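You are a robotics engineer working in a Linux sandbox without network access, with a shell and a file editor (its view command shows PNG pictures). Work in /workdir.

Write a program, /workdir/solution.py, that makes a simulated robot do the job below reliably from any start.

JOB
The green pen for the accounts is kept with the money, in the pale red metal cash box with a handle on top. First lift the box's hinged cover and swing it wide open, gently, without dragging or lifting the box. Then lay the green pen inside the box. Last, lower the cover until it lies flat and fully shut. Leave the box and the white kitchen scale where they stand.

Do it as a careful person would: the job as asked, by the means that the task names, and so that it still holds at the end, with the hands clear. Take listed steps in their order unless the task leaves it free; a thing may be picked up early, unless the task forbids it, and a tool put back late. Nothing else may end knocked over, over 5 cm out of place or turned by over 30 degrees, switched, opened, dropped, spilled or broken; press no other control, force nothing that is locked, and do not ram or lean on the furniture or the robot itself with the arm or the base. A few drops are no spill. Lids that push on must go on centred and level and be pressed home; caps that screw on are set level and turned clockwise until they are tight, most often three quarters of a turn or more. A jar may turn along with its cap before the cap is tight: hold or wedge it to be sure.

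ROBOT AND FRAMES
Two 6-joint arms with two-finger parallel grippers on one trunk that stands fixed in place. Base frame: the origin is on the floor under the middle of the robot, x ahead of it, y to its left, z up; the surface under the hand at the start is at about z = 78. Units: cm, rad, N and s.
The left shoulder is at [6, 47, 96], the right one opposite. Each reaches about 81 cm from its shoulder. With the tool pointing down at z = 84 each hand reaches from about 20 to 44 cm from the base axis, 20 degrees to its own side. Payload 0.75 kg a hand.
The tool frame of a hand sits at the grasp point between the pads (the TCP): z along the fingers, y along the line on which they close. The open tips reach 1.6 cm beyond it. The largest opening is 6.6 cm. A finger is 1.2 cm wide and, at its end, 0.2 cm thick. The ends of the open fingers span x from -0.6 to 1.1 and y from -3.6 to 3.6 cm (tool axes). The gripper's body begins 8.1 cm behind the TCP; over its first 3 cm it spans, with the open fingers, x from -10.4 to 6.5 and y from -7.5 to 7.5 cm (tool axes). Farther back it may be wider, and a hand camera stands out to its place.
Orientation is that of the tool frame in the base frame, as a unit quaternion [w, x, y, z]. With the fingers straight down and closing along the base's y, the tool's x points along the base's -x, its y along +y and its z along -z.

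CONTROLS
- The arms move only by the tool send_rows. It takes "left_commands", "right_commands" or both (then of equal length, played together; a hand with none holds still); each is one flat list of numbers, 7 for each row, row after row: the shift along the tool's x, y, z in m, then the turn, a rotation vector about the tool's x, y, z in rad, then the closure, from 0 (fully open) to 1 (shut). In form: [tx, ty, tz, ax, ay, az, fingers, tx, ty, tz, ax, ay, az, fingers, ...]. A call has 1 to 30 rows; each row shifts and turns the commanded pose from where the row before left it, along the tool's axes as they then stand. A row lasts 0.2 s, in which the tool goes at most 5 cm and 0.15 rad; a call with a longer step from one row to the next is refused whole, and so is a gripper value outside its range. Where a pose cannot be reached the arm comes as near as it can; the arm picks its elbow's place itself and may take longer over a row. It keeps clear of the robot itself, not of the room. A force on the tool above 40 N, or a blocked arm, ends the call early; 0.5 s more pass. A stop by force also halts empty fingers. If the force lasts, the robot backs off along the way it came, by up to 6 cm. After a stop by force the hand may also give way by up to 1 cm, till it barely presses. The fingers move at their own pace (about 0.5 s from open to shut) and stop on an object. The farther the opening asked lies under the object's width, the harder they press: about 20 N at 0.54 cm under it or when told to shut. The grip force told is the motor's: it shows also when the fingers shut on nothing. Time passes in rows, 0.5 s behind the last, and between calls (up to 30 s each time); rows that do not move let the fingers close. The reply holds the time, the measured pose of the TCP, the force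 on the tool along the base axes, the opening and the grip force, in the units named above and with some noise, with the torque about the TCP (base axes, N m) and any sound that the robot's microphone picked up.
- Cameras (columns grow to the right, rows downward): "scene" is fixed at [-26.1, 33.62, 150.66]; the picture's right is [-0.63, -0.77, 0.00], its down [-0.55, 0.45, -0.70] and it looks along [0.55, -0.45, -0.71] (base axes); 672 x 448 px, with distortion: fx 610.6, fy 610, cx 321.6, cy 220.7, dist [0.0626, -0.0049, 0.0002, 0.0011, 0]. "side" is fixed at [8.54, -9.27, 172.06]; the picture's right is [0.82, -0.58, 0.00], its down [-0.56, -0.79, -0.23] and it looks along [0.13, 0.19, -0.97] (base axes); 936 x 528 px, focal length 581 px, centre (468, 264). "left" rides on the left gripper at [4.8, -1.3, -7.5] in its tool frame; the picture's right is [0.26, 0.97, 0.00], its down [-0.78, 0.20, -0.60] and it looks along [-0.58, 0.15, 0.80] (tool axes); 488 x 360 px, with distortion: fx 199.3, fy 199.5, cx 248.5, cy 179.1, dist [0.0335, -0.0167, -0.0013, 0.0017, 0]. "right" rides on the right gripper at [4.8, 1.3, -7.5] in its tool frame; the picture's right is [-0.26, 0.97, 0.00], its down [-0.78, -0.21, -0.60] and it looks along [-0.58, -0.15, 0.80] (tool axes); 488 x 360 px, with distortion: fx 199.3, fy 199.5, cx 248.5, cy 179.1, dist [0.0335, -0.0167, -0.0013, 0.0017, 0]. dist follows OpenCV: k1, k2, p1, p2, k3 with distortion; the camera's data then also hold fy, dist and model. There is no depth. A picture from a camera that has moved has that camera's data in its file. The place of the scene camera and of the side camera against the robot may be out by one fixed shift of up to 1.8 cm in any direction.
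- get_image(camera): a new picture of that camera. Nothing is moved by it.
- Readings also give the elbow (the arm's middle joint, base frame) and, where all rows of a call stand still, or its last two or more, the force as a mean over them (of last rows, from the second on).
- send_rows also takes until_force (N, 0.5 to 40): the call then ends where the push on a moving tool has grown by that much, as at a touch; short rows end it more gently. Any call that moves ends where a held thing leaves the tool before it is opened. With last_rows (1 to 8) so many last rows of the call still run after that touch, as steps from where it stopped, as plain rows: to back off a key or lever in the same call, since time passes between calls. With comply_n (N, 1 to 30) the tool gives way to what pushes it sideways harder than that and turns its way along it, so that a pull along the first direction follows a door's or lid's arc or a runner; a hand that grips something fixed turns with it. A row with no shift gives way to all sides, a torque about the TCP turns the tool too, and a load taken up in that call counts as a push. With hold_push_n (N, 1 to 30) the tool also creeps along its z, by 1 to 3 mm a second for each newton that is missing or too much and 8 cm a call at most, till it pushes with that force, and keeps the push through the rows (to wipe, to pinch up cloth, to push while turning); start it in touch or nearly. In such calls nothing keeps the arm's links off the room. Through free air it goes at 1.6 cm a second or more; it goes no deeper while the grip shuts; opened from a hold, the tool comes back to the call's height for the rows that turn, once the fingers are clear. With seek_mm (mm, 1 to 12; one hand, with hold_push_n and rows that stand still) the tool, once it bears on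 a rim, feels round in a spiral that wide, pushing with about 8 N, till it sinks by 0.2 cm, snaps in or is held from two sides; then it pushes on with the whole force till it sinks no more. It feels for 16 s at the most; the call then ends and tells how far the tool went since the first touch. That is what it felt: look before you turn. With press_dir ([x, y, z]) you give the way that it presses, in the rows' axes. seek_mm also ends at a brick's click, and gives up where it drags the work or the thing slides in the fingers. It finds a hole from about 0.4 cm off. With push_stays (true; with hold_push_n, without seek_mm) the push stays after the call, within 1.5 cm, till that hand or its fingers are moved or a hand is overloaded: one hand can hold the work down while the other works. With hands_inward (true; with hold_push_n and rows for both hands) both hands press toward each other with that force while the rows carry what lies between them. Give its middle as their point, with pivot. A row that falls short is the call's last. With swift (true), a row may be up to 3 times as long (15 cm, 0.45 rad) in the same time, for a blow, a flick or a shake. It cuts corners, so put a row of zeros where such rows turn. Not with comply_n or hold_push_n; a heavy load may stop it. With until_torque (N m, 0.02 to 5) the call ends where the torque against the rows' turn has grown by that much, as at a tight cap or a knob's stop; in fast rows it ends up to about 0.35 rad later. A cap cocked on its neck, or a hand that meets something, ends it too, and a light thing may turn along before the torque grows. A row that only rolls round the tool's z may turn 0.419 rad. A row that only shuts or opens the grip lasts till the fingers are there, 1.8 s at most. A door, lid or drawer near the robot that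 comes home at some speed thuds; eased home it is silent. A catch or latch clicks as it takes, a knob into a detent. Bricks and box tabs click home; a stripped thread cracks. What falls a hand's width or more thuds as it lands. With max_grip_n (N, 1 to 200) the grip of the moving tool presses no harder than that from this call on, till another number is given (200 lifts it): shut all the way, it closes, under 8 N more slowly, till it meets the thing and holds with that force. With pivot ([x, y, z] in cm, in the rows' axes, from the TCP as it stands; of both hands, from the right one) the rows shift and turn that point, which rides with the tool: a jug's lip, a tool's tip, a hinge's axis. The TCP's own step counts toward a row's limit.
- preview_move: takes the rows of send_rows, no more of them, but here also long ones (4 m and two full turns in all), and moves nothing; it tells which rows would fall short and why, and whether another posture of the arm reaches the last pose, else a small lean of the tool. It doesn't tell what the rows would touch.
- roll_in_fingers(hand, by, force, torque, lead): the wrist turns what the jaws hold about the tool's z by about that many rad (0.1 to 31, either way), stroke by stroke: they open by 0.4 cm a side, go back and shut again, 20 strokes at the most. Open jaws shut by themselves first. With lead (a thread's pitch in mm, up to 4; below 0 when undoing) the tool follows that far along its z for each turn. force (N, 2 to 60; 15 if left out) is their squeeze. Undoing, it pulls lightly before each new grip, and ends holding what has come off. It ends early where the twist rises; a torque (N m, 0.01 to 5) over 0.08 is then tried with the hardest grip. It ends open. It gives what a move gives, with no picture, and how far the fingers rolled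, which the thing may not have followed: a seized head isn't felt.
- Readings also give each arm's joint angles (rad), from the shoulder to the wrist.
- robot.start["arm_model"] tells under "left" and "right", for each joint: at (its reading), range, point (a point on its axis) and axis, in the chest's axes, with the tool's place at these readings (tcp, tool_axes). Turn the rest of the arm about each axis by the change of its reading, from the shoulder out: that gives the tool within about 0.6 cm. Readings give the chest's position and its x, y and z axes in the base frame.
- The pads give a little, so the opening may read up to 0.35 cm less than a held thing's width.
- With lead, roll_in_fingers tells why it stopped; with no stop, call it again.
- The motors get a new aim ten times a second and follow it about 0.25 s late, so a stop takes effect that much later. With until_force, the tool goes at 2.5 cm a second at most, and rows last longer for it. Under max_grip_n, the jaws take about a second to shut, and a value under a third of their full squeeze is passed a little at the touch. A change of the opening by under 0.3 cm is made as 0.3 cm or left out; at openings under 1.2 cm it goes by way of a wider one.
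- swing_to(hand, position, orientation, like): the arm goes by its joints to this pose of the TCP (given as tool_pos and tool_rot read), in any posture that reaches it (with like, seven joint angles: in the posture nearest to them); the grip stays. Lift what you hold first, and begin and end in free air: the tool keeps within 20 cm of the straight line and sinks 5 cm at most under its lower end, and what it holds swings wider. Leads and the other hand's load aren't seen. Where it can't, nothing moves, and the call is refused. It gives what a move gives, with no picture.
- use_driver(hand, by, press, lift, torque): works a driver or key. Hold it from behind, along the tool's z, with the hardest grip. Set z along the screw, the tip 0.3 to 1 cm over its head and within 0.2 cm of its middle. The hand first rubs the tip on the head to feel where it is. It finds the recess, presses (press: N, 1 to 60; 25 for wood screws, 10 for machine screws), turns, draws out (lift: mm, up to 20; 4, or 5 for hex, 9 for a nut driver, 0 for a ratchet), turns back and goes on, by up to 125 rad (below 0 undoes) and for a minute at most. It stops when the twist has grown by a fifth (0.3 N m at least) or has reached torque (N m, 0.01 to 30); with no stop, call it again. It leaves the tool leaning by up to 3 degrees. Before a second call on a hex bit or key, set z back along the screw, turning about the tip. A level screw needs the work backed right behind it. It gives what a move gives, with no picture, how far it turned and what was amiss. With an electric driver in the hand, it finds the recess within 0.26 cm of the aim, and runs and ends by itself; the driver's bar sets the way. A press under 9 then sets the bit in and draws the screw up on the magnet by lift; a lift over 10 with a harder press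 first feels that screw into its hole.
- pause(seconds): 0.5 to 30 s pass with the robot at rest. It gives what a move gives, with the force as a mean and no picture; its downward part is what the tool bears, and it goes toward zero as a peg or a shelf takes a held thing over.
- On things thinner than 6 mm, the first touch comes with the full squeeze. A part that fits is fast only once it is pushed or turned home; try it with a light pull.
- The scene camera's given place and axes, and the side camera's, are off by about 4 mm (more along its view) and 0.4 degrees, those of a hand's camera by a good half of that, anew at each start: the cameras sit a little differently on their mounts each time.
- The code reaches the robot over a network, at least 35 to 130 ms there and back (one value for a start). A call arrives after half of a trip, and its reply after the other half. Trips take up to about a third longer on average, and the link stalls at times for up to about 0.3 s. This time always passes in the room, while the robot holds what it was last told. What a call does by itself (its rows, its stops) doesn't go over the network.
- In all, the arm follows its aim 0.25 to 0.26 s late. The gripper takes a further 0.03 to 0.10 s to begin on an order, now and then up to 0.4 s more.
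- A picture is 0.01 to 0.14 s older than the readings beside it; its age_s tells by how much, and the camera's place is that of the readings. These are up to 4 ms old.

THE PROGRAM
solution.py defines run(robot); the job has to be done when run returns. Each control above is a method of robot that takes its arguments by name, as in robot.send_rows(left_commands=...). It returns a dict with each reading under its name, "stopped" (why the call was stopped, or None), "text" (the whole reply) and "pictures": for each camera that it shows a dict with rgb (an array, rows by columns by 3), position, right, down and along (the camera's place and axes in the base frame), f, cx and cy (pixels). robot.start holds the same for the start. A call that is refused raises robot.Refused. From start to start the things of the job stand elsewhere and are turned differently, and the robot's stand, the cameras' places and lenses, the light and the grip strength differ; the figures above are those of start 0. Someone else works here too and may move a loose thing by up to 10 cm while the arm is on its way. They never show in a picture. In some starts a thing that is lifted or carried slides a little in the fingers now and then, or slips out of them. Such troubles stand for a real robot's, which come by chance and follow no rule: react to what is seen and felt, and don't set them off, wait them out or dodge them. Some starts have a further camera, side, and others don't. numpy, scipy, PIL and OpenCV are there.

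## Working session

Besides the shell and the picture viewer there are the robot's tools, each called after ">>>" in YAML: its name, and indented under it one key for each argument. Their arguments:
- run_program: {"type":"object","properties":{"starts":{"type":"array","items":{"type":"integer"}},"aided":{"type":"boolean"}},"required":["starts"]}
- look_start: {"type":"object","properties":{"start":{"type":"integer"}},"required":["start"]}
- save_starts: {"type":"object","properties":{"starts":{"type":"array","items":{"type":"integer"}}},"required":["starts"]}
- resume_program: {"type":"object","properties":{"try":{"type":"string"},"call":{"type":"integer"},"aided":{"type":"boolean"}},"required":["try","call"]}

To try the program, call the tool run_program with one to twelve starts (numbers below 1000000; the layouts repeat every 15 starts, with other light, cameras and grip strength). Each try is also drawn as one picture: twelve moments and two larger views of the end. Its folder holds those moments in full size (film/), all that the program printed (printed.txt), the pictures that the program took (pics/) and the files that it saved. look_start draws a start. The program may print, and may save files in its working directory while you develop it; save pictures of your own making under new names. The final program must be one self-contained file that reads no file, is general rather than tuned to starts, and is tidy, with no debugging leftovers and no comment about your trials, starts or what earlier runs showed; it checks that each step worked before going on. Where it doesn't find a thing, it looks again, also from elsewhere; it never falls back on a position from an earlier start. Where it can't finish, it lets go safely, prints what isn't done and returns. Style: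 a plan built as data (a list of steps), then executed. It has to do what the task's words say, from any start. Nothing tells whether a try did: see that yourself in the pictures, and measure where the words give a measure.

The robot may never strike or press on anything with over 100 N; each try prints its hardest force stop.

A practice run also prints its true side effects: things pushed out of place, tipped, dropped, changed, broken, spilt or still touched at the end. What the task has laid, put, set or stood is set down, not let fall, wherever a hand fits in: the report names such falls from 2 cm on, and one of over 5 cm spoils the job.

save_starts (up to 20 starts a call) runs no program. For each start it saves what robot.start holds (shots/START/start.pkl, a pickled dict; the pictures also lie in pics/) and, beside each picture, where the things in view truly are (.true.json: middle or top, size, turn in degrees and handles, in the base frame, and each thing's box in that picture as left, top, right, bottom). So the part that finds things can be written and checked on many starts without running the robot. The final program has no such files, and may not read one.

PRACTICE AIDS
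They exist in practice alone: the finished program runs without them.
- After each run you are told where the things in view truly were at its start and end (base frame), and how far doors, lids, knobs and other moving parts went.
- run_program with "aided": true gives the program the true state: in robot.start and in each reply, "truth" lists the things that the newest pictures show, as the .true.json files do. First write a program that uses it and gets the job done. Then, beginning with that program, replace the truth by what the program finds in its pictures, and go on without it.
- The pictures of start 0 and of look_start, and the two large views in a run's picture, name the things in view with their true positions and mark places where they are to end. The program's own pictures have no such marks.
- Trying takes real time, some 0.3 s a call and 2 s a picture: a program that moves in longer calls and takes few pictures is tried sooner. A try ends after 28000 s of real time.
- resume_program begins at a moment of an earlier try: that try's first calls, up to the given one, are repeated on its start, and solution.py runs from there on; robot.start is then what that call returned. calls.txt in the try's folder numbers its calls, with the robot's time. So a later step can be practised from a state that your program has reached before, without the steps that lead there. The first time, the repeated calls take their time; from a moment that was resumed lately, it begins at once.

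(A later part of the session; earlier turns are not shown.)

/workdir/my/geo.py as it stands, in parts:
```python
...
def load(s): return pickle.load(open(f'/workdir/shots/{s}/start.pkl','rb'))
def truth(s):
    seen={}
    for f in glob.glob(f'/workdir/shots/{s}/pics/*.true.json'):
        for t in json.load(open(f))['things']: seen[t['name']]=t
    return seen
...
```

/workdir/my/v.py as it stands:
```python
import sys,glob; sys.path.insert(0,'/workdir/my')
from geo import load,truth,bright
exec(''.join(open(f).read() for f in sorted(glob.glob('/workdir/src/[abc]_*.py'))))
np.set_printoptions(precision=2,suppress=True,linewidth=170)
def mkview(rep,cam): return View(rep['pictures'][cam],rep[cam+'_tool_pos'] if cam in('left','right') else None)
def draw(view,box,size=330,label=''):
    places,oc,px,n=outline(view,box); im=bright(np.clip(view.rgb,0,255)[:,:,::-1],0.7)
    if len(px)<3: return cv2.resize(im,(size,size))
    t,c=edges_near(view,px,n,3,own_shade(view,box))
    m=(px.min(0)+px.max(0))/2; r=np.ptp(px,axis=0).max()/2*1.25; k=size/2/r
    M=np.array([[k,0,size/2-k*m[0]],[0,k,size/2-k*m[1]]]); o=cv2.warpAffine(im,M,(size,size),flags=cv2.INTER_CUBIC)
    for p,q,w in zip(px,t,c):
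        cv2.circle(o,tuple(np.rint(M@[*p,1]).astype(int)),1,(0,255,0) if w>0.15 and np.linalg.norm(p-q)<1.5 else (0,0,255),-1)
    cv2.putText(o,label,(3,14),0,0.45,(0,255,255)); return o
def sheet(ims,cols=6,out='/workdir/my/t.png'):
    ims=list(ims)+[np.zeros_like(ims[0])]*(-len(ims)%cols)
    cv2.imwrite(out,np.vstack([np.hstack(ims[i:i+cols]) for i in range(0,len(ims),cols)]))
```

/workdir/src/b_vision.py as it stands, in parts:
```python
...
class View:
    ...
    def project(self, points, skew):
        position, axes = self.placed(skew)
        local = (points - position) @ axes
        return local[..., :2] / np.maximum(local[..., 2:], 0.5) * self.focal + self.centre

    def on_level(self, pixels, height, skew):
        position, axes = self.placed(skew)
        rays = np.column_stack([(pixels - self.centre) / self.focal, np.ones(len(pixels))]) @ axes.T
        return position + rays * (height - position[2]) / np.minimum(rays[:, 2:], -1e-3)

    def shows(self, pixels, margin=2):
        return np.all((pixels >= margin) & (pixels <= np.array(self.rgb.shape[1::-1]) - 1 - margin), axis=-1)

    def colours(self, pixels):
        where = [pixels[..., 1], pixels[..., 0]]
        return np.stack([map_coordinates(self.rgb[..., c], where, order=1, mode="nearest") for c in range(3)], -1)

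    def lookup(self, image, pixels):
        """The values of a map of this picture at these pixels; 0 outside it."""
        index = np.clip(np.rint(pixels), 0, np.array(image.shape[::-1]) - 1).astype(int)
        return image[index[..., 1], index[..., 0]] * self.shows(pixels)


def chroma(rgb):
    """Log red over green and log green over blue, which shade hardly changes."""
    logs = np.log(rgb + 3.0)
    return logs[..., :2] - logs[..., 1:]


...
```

View /workdir/my/t.png

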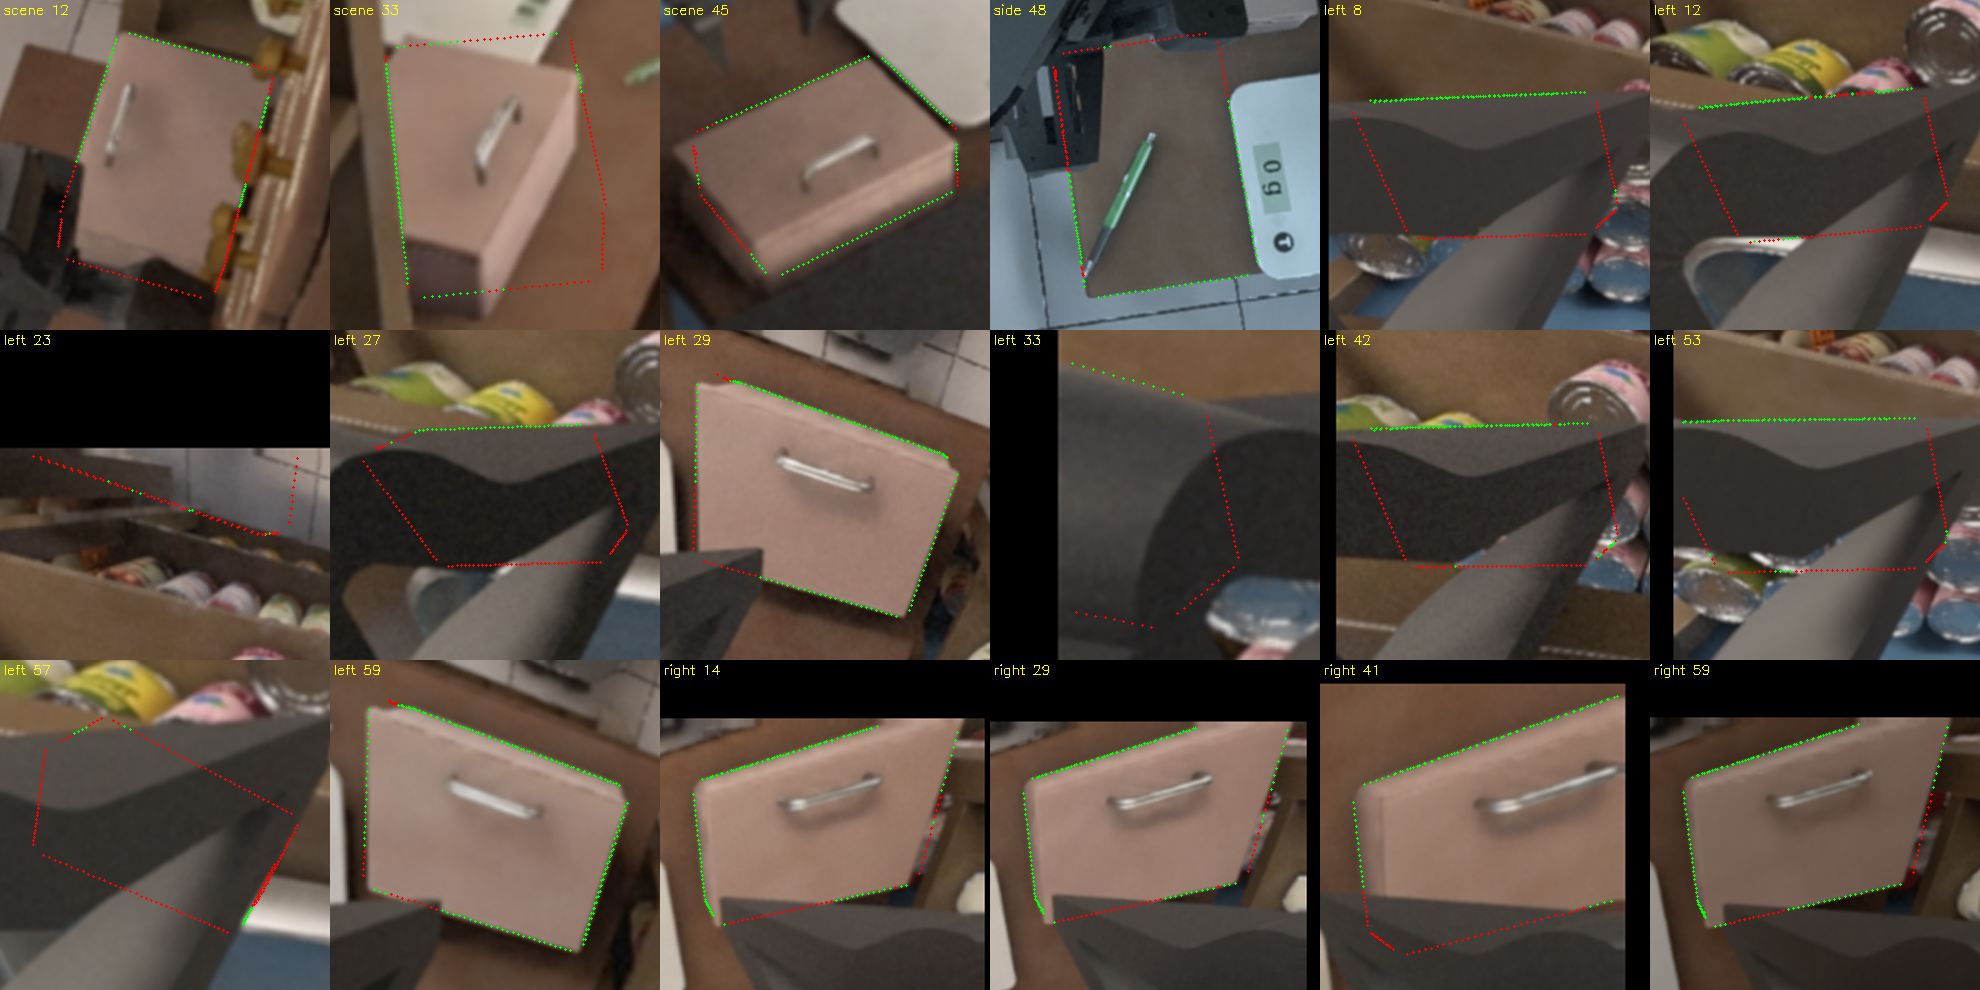

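```bash
cd /workdir/src; cat > c_pen.py <<'E'
# ---------------------------------------------------------------- finding the pen

PEN_LENGTH = 14.2
PEN_RADIUS = 0.5
BARREL_LENGTH = 8.0
BARREL_TO_MIDDLE = 2.2


@dataclass
class Pen:
    """The pen's middle and the level direction toward its tip."""
    middle: np.ndarray
    toward_tip: np.ndarray
    barrel: float
    merit: float


def green_mask(view):
    rgb = view.rgb
    lead = rgb[..., 1] - np.maximum(rgb[..., 0], rgb[..., 2])
    return ((lead > 0.13 * rgb[..., 1] + 1.5) & (chroma(rgb)[..., 1] > 0.12)).astype(np.uint8)


def find_pens(view, skew=np.zeros(3), height=TABLE_Z + PEN_RADIUS):
    """Green streaks of a pen barrel's size that lie alone at this height, the likeliest first."""
    green = green_mask(view)
    count, labels = cv2.connectedComponents(cv2.dilate(green, np.ones((5, 5), np.uint8)))
    pens = []
    for label in range(1, count):
        pixels = np.argwhere((labels == label) & (green > 0))[:, ::-1]
        if len(pixels) < 15:
            continue
        points = view.on_level(pixels, height, skew)
        centre = points.mean(axis=0)
        way = np.linalg.svd(points - centre, full_matrices=False)[2][0]
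        across = np.cross(Z, way)
        low, high = np.percentile((points - centre) @ way, [1, 99])
        width = np.ptp(np.percentile((points - centre) @ across, [5, 95]))
        if not (4.0 < high - low < 11.5 and width < 2.2 and 14 < centre[0] < 75 and abs(centre[1]) < 60):
            continue
        centre = centre + way * (low + high) / 2
        half = (high - low) / 2

        def strip(start, stop, aside):
            return view.project(centre + np.outer(np.linspace(start, stop, 12), way) + aside * across, skew)

        beside = np.vstack([strip(-half, half, aside) for aside in (-2.5, -1.7, 1.7, 2.5)])
        if view.lookup(green, beside).mean() > 0.08:
            continue
        warm = np.mean(chroma(view.colours(beside))[:, 0] > 0.15)
        grip = {}
        for sign in (1, -1):
            ends = sign * (half + 1.2), sign * (half + 3.2)
            line = strip(*ends, 0)
            on_line = np.log(view.colours(line) + 6)
            contrast = np.min([np.abs(np.log(view.colours(strip(*ends, aside)) + 6) - on_line)[:, 0]
                               for aside in (-1.3, 1.3)], axis=0)
            grip[sign] = np.mean(np.where(view.shows(line), contrast, 0.12))
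        toward_tip = way * max(grip, key=grip.get)
        merit = (0.2 + warm) * np.exp(-0.5 * ((2 * half - BARREL_LENGTH) / 2.0) ** 2)
        pens.append(Pen(centre + BARREL_TO_MIDDLE * toward_tip, toward_tip, 2 * half, merit))
    return sorted(pens, key=lambda pen: -pen.merit)


E
cat > ../my/t3.py <<'E'
from v import *
ims=[]
for cam in('scene','side','right','left'):
  R=[];miss=[];false=[]
  for s in range(60):
    st=load(s); T=truth(s); c=np.array(T['pen']['centre']); a=np.radians(T['pen']['yaw']); d=np.array([np.cos(a),np.sin(a),0]); vw=mkview(st,cam)
    pens=find_pens(vw); good=[p for p in pens if np.linalg.norm(p.middle-c)<7]
    false+=[(s,round(float(p.merit),2)) for p in pens if np.linalg.norm(p.middle-c)>=7]
    vis=vw.shows(vw.project(c[None],np.zeros(3)))[0]
    flip=good and good[0].toward_tip@d
    if not good:
        if vis: miss.append(s)
    else:
        p=good[0]; R.append([s,(p.middle-c)@p.toward_tip,(p.middle-c)@np.cross(Z,d),p.toward_tip@d,np.degrees(np.arcsin(np.cross(d,p.toward_tip)[2])),p.barrel,p.merit])
  R=np.array(R); print(cam,len(R),'miss',miss,'false',false); print(np.percentile(R[:,1:],[5,50,95],axis=0)); print('sign-',R[R[:,3]<0][:,0].astype(int).tolist() if (R[:,3]<0).mean()<.5 else R[R[:,3]>0][:,0].astype(int).tolist())
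E
cd ../my; python3 t3.py
```

```text
scene 55 miss [15, 30, 33, 42, 45] false [(0, 0.04), (2, 0.89), (2, 0.06), (6, 0.88), (8, 0.78), (8, 0.7), (8, 0.18), (11, 0.59), (11, 0.47), (11, 0.13), (13, 0.33), (13, 0.06), (15, 0.03), (22, 0.69), (29, 0.1), (31, 0.68), (36, 0.04), (39, 0.95), (41, 0.69), (42, 0.3), (42, 0.14), (43, 0.95), (43, 0.51), (43, 0.06), (47, 0.04), (57, 0.24), (57, 0.14), (57, 0.09), (59, 0.14), (59, 0.1)]
[[-1.3  -1.56  1.   -2.54  7.11  0.85]
 [ 0.35  0.07  1.   -0.48  7.85  1.19]
 [ 2.1   2.05  1.    1.11  8.25  1.2 ]]
sign- [16, 26]
side 58 miss [20, 59] false [(7, 0.11), (33, 0.55), (49, 0.74), (59, 0.46)]
[[-1.2  -1.25 -1.   -2.09  6.24  0.5 ]
 [ 0.62  0.19  1.   -0.18  7.81  1.19]
 [ 3.78  1.68  1.    0.94  7.93  1.2 ]]
sign- [0, 3, 4, 11, 15, 28, 30, 33, 37, 45]
right 54 miss [0, 15, 30, 45, 57] false [(4, 0.13), (6, 0.28), (15, 0.24), (19, 0.31), (25, 0.21), (31, 0.4), (34, 0.09), (57, 1.2)]
[[-2.73 -2.52 -1.   -3.41  7.63  0.86]
 [ 0.06 -0.66  1.   -0.15  7.9   1.19]
 [ 3.87  3.01  1.    3.42  8.12  1.2 ]]
sign- [8, 11, 32, 53, 54]
left 34 miss [7, 21, 22, 25, 30] false [(7, 0.16), (22, 0.24), (22, 0.09), (23, 0.09), (45, 0.17)]
[[-2.39 -3.11  0.3  -4.1   5.72  0.58]
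 [ 0.29 -1.43  1.    0.38  7.66  1.08]
 [ 4.    2.39  1.    4.49  8.22  1.2 ]]
sign- [0, 15]
```

```bash
cd /workdir; ls -la . src my runs; cat src/a_head.py; cat src/b_vision.py; cat src/c_pen.py
```

```text
.:
total 40
drwxr-xr-x  8 agent agent 4096 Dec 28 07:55 .
drwxr-xr-x 22 root  root  4096 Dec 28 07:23 ..
drwxr-xr-x  2 agent agent 4096 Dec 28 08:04 my
drwxr-xr-x  2 agent agent 4096 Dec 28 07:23 pics
drwxr-xr-x  4 agent agent 4096 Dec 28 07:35 runs
drwxr-xr-x 62 agent agent 4096 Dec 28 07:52 shots
-rw-r--r--  1 agent agent 4188 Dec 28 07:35 solution.py
drwxr-xr-x  2 agent agent 4096 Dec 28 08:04 src
drwxr-xr-x  3 agent agent 4096 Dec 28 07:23 start0

my:
total 21208
drwxr-xr-x 2 agent agent    4096 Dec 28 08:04 .
drwxr-xr-x 8 agent agent    4096 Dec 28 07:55 ..
-rw-r--r-- 1 agent agent    2572 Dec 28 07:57 cal.py
-rw-r--r-- 1 agent agent      38 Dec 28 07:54 col.py
-rw-r--r-- 1 agent agent    1018 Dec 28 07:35 e1.py
-rw-r--r-- 1 agent agent    1473 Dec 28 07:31 geo.py
-rw-r--r-- 1 agent agent 4161543 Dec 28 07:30 l0.png
-rw-r--r-- 1 agent agent    3771 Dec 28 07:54 model.py
-rw-r--r-- 1 agent agent 3975444 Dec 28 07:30 r0.png
-rw-r--r-- 1 agent agent     646 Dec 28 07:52 s1.py
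-rw-r--r-- 1 agent agent    1838 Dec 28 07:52 s2.py
-rw-r--r-- 1 agent agent     684 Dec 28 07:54 s3.py
-rw-r--r-- 1 agent agent 4080519 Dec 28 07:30 sc0.png
-rw-r--r-- 1 agent agent 4124455 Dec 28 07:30 sc1.png
-rw-r--r-- 1 agent agent 3469940 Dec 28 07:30 sd0.png
-rw-r--r-- 1 agent agent     905 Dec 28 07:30 sheet.py
-rw-r--r-- 1 agent agent 1821895 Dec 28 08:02 t.png
-rw-r--r-- 1 agent agent     867 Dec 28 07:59 t1.py
-rw-r--r-- 1 agent agent     955 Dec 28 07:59 t2.py
-rw-r--r-- 1 agent agent     974 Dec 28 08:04 t3.py
-rw-r--r-- 1 agent agent     752 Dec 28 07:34 tile.py
-rw-r--r-- 1 agent agent    1177 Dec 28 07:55 v.py
-rw-r--r-- 1 agent agent    3170 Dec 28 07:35 xlib.py

runs:
total 16
drwxr-xr-x 4 agent agent 4096 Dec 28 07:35 .
drwxr-xr-x 8 agent agent 4096 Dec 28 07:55 ..
drwxr-xr-x 4 agent agent 4096 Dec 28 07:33 002_start14
drwxr-xr-x 4 agent agent 4096 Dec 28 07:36 003_start14

src:
total 28
drwxr-xr-x 2 agent agent  4096 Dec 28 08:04 .
drwxr-xr-x 8 agent agent  4096 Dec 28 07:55 ..
-rw-r--r-- 1 agent agent  1492 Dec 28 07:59 a_head.py
-rw-r--r-- 1 agent agent 11190 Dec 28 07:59 b_vision.py
-rw-r--r-- 1 agent agent  2648 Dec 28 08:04 c_pen.py
"""Opens the cash box, lays the green pen in it and shuts it again.

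The cover falls shut unless it is swung past upright, and a cabinet hangs right behind it, so
the hands share the swing: the left one moves it by the handle near shut, the right one takes
its side edge between the open fingers for the rest. The right hand also carries the pen.
Lengths are in cm. The box frame has its origin in the middle of the hinge, x backward, z up.
"""
from dataclasses import dataclass, field, replace

import cv2
import numpy as np
from scipy.ndimage import map_coordinates
from scipy.spatial.transform import Rotation

TABLE_Z = 78.0
HINGE_HEIGHT = 6.1
BODY_LOW, BODY_HIGH = (-14.1, -9.92, -5.66), (-0.17, 9.92, -0.1)
COVER_LOW, COVER_HIGH = (-14.25, -10.0, -0.1), (-0.2, 10.0, 0.95)
BODY_ROUND, COVER_ROUND = 0.85, 0.7
HANDLE = np.array([-11.6, 0.0, 3.5])
X, Y, Z = np.eye(3)


# ---------------------------------------------------------------- geometry

def unit(v):
    return np.asarray(v, float) / np.linalg.norm(v)


def turn(vector):
    return Rotation.from_rotvec(vector).as_matrix()


def about(axis, degrees):
    return turn(np.radians(degrees) * axis)


def turn_vector(matrix):
    return Rotation.from_matrix(matrix).as_rotvec()


def tool_axes(along, closing):
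    """The orientation whose fingers point along one way and close as nearly as can be along another."""
    z = unit(along)
    y = unit(closing - z * (z @ closing))
    return np.column_stack([np.cross(y, z), y, z])


# ---------------------------------------------------------------- pictures

ROBOT_GREY = np.array([0.095, 0.08])
BOX_PINK = np.array([0.28, 0.16])


class View:
    """A picture freed of distortion. Its camera may be turned a little about `pivot`."""

    def __init__(self, picture, pivot=None):
        self.focal = np.array([picture["f"], picture.get("fy", picture["f"])])
        self.centre = np.array([picture["cx"], picture["cy"]])
        self.position = np.array(picture["position"], float)
        self.axes = np.column_stack([picture["right"], picture["down"], picture["along"]])
        self.on_hand = pivot is not None
        self.pivot = np.array(pivot, float) if self.on_hand else self.position
        matrix = np.array([[self.focal[0], 0, self.centre[0]], [0, self.focal[1], self.centre[1]], [0, 0, 1]])
        rgb = np.asarray(picture["rgb"], np.float32)
        distortion = np.array(picture.get("dist", np.zeros(5)), float)
        maps = cv2.initUndistortRectifyMap(matrix, distortion, None, matrix, rgb.shape[1::-1], cv2.CV_32FC1)
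        rgb = cv2.remap(rgb, *maps, cv2.INTER_LINEAR, borderMode=cv2.BORDER_REPLICATE)
        self.rgb = white_balanced(cv2.GaussianBlur(rgb, (0, 0), 0.7))

    def placed(self, skew):
        error = turn(skew)
        return self.pivot + error @ (self.position - self.pivot), error @ self.axes

    def project(self, points, skew):
        position, axes = self.placed(skew)
        local = (points - position) @ axes
        return local[..., :2] / np.maximum(local[..., 2:], 0.5) * self.focal + self.centre

    def on_level(self, pixels, height, skew):
        position, axes = self.placed(skew)
        rays = np.column_stack([(pixels - self.centre) / self.focal, np.ones(len(pixels))]) @ axes.T
        return position + rays * (height - position[2]) / np.minimum(rays[:, 2:], -1e-3)

    def shows(self, pixels, margin=2):
        return np.all((pixels >= margin) & (pixels <= np.array(self.rgb.shape[1::-1]) - 1 - margin), axis=-1)

    def colours(self, pixels):
        where = [pixels[..., 1], pixels[..., 0]]
        return np.stack([map_coordinates(self.rgb[..., c], where, order=1, mode="nearest") for c in range(3)], -1)

    def lookup(self, image, pixels):
        """The values of a map of this picture at these pixels; 0 outside it."""
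        index = np.clip(np.rint(pixels), 0, np.array(image.shape[::-1]) - 1).astype(int)
        return image[index[..., 1], index[..., 0]] * self.shows(pixels)


def chroma(rgb):
    """Log red over green and log green over blue, which shade hardly changes."""
    logs = np.log(rgb + 3.0)
    return logs[..., :2] - logs[..., 1:]


def white_balanced(rgb):
    """Takes out the camera's colour cast, going by the robot's own dark grey parts."""
    samples = cv2.blur(rgb, (5, 5))[::3, ::3].reshape(-1, 3)
    shades = chroma(samples[(samples[:, 1] > 12) & (samples[:, 1] < 80)])
    grey = ROBOT_GREY
    for width in (0.1, 0.07, 0.05, 0.05):
        weights = np.exp(-0.5 * np.sum(((shades - grey) / width) ** 2, axis=1))
        grey = (weights @ shades + 20 * ROBOT_GREY) / (weights.sum() + 20)
    red, blue = 0.75 * (grey - ROBOT_GREY)
    return rgb * np.exp([-red, 0, blue]).astype(np.float32)


def pinkness(rgb, shade):
    off = (chroma(rgb) - shade) / 0.07
    return np.exp(-0.5 * np.sum(off ** 2, axis=-1)) * np.clip((rgb[..., 0] - 25) / 30, 0, 1)


def looks_like_robot(rgb):
    return (np.abs(chroma(rgb) - ROBOT_GREY + 0.02).max(axis=-1) < 0.11) & (rgb[..., 1] < 85)


# ---------------------------------------------------------------- finding the box

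@dataclass
class Box:
    """The box as one camera places it. `skew` is that camera's turn from where it is read to be."""
    hinge: np.ndarray
    yaw: float = 0.0
    angle: float = 0.0
    skew: np.ndarray = field(default_factory=lambda: np.zeros(3))
    support: int = 0
    share: float = 0.0

    def axes(self, angle=0.0):
        return about(Z, self.yaw) @ about(Y, angle)

    def point(self, local, angle=0.0):
        return self.hinge + np.asarray(local) @ self.axes(angle).T

    def local(self, point):
        return (point - self.hinge) @ self.axes()


def rounded_block(low, high, radius):
    corners = []
    for quarter, (x, y) in enumerate([(high[0], high[1]), (low[0], high[1]), (low[0], low[1]), (high[0], low[1])]):
        middle = np.array([x, y]) - radius * np.sign([x - (low[0] + high[0]) / 2, y])
        for a in np.radians(90 * quarter + np.array([0, 45, 90])):
            corners += [[*(middle + radius * np.array([np.cos(a), np.sin(a)])), z] for z in (low[2], high[2])]
    return np.array(corners)


BODY = rounded_block(BODY_LOW, BODY_HIGH, BODY_ROUND)
COVER = rounded_block(COVER_LOW, COVER_HIGH, COVER_ROUND)


def outline(view, box):
    """Points on the outline of the box: place in their part, whether on the cover, pixel, outward normal."""
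    parts = [(BODY, 0.0), (COVER, box.angle)]
    corners = [view.project(box.point(block, angle), box.skew).astype(np.float32) for block, angle in parts]
    hulls = [cv2.convexHull(c, returnPoints=False)[:, 0] for c in corners]
    found = []
    for part, (block, angle) in enumerate(parts):
        other = corners[1 - part][hulls[1 - part]]
        for i, j in zip(hulls[part], np.roll(hulls[part], -1)):
            count = int(np.linalg.norm(block[j] - block[i]) / 0.5)
            side = corners[part][j] - corners[part][i]
            if count < 3 or np.linalg.norm(side) < 3:
                continue
            normal = unit([side[1], -side[0]])
            places = block[i] + np.outer((np.arange(count) + 0.5) / count, block[j] - block[i])
            pixels = view.project(box.point(places, angle), box.skew)
            for place, pixel in zip(places[view.shows(pixels, 4)], pixels[view.shows(pixels, 4)]):
                if cv2.pointPolygonTest(other, tuple(map(float, pixel + normal)), False) < 0:
                    found.append([*place, part, *pixel, *normal])
    found = np.array(found).reshape(-1, 8)
    return found[:, :3], found[:, 3] > 0, found[:, 4:6], found[:, 6:]


def edges_near(view, pixels, normals, reach, shade):
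    """Along each normal, the clearest step from pink to something else, and how clear it is."""
    offsets = np.arange(-reach - 3, reach + 3.1, 0.5)
    line = pixels[:, None] + offsets[:, None] * normals[:, None]
    sideways = (normals @ [[0, 1], [-1, 0]])[:, None]
    profile = np.mean([view.colours(line + k * sideways) for k in (-1.5, 0, 1.5)], axis=0)
    inside = (profile[:, :-12] + profile[:, 2:-10]) / 2
    outside = (profile[:, 10:-2] + profile[:, 12:]) / 2
    slope = np.linalg.norm(profile[:, 7:-5] - profile[:, 5:-7], axis=-1)
    pink_in, pink_out = pinkness(inside, shade), pinkness(outside, shade)
    darkening = np.clip(1 - outside.sum(-1) / (inside.sum(-1) + 1), 0, 1)
    clarity = np.clip(pink_in - pink_out + 0.4 * pink_in * darkening, 0, 1) * view.shows(line[:, 6:-6], 3)
    score = np.sqrt(slope) * clarity * np.exp(-0.5 * (offsets[6:-6] / reach) ** 2)
    rows, best = np.arange(len(pixels)), score.argmax(axis=1)
    window = np.clip(best[:, None] + np.arange(-3, 4), 0, slope.shape[1] - 1)
    weights = slope[rows[:, None], window] ** 3 + 1e-9
    offset = np.sum(weights * offsets[6:-6][window], axis=1) / weights.sum(axis=1)
    hidden = looks_like_robot(outside[rows, best])
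    return pixels + offset[:, None] * normals, np.where(hidden, 0, clarity[rows, best])


def own_shade(view, box):
    """The colour that the box has in this picture."""
    top = [[x, y, COVER_HIGH[2]] for x in np.linspace(-13, -1, 9) for y in np.linspace(-9, 9, 13)]
    pixels = view.project(box.point(top, box.angle), box.skew)
    colours = view.colours(pixels[view.shows(pixels)])
    shade = BOX_PINK
    for _ in range(3):
        weights = pinkness(colours, shade)
        shade = (weights @ chroma(colours) + 2 * BOX_PINK) / (weights.sum() + 2)
    return shade


def fit_box(view, guess, spread, reaches=(12, 8, 5, 3, 3), prior=None):
    """Moves the guess till its outline lies on the picture's edges.

    `spread` tells how far the truth may lie from the prior: level and in height (cm), then in
    yaw, cover angle and camera skew (degrees).
    """
    def values(box):
        return np.r_[box.hinge, box.yaw, box.angle, np.degrees(box.skew)]

    def boxed(v):
        return Box(v[:3], v[3], v[4], np.radians(v[5:]))

    def pixels_of(v):
        box = boxed(v)
        points = np.where(on_cover[:, None], box.point(places, box.angle), box.point(places))
        return view.project(points, box.skew)

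    expected, v = values(prior or guess), values(guess)
    stiffness = np.diag(np.repeat(spread, [2, 1, 1, 1, 3]) ** -2.0)
    for reach in reaches:
        places, on_cover, pixels, normals = outline(view, boxed(v))
        if len(places) < 10:
            return replace(guess, support=0, share=0.0)
        targets, clarity = edges_near(view, pixels, normals, reach, own_shade(view, boxed(v)))
        for scale in np.array([0.5, 0.3, 0.2, 0.15]) * reach + 0.3:
            now = pixels_of(v)
            miss = np.sum((targets - now) * normals, axis=1)
            slopes = np.column_stack([np.sum((pixels_of(v + 0.01 * e) - now) * normals, axis=1) / 0.01
                                      for e in np.eye(8)])
            weighted = slopes.T * np.minimum(clarity / 0.4, 1) / (1 + (miss / scale) ** 2) ** 2
            v = v + np.linalg.solve(weighted @ slopes + stiffness, weighted @ miss + stiffness @ (expected - v))
    agree = (clarity > 0.15) & (np.abs(miss) < 1.5)
    free = ~looks_like_robot(view.colours(pixels + 3 * normals))
    return replace(boxed(v), support=int(agree.sum()), share=agree.sum() / max(1, np.sum(agree | free)))


def search_box(view, angle, xs, ys, yaws, skew=np.zeros(3), height=TABLE_Z + HINGE_HEIGHT):
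    """The few hinge places and yaws, out of those given, at which pink best fills the box and no more."""
    rgb = cv2.GaussianBlur(view.rgb, (0, 0), 1.2)
    pink = np.where(looks_like_robot(rgb), 0, pinkness(rgb, BOX_PINK) * np.clip(rgb[..., 0] / 110, 0, 1) - 0.3)
    hinges = np.array([[x, y, height] for x in xs for y in ys])
    ranked = []
    for yaw in yaws:
        for tile in np.unique(np.floor(hinges[:, :2] / 12), axis=0):
            group = hinges[np.all(np.floor(hinges[:, :2] / 12) == tile, axis=1)]
            box = Box(group.mean(axis=0), yaw, angle, skew)
            places, on_cover, pixels, normals = (part[::3] for part in outline(view, box))
            if len(places) < 5:
                continue
            rim = np.where(on_cover[:, None], box.point(places, angle), box.point(places))
            step = view.focal[0] / np.linalg.norm(rim - view.position, axis=1, keepdims=True) * normals
            shifted = view.project(rim + (group - box.hinge)[:, None], skew)
            scores = sum(weight * view.lookup(pink, shifted + depth * step).sum(axis=1)
                         for depth, weight in ((-4.5, 0.7), (-2.5, 0.7), (-1.0, 1), (1.0, -1), (2.5, -0.4)))
            ranked.append((scores.max(), Box(group[scores.argmax()], yaw, angle, skew)))
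    return [box for score, box in sorted(ranked, key=lambda entry: -entry[0])[:3] if score > 0]


# ---------------------------------------------------------------- finding the pen

PEN_LENGTH = 14.2
PEN_RADIUS = 0.5
BARREL_LENGTH = 8.0
BARREL_TO_MIDDLE = 2.2


@dataclass
class Pen:
    """The pen's middle and the level direction toward its tip."""
    middle: np.ndarray
    toward_tip: np.ndarray
    barrel: float
    merit: float


def green_mask(view):
    rgb = view.rgb
    lead = rgb[..., 1] - np.maximum(rgb[..., 0], rgb[..., 2])
    return ((lead > 0.13 * rgb[..., 1] + 1.5) & (chroma(rgb)[..., 1] > 0.12)).astype(np.uint8)


def find_pens(view, skew=np.zeros(3), height=TABLE_Z + PEN_RADIUS):
    """Green streaks of a pen barrel's size that lie alone at this height, the likeliest first."""
    green = green_mask(view)
    count, labels = cv2.connectedComponents(cv2.dilate(green, np.ones((5, 5), np.uint8)))
    pens = []
    for label in range(1, count):
        pixels = np.argwhere((labels == label) & (green > 0))[:, ::-1]
        if len(pixels) < 15:
            continue
        points = view.on_level(pixels, height, skew)
        centre = points.mean(axis=0)
        way = np.linalg.svd(points - centre, full_matrices=False)[2][0]
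        across = np.cross(Z, way)
        low, high = np.percentile((points - centre) @ way, [1, 99])
        width = np.ptp(np.percentile((points - centre) @ across, [5, 95]))
        if not (4.0 < high - low < 11.5 and width < 2.2 and 14 < centre[0] < 75 and abs(centre[1]) < 60):
            continue
        centre = centre + way * (low + high) / 2
        half = (high - low) / 2

        def strip(start, stop, aside):
            return view.project(centre + np.outer(np.linspace(start, stop, 12), way) + aside * across, skew)

        beside = np.vstack([strip(-half, half, aside) for aside in (-2.5, -1.7, 1.7, 2.5)])
        if view.lookup(green, beside).mean() > 0.08:
            continue
        warm = np.mean(chroma(view.colours(beside))[:, 0] > 0.15)
        grip = {}
        for sign in (1, -1):
            ends = sign * (half + 1.2), sign * (half + 3.2)
            line = strip(*ends, 0)
            on_line = np.log(view.colours(line) + 6)
            contrast = np.min([np.abs(np.log(view.colours(strip(*ends, aside)) + 6) - on_line)[:, 0]
                               for aside in (-1.3, 1.3)], axis=0)
            grip[sign] = np.mean(np.where(view.shows(line), contrast, 0.12))
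        toward_tip = way * max(grip, key=grip.get)
        merit = (0.2 + warm) * np.exp(-0.5 * ((2 * half - BARREL_LENGTH) / 2.0) ** 2)
        pens.append(Pen(centre + BARREL_TO_MIDDLE * toward_tip, toward_tip, 2 * half, merit))
    return sorted(pens, key=lambda pen: -pen.merit)
```

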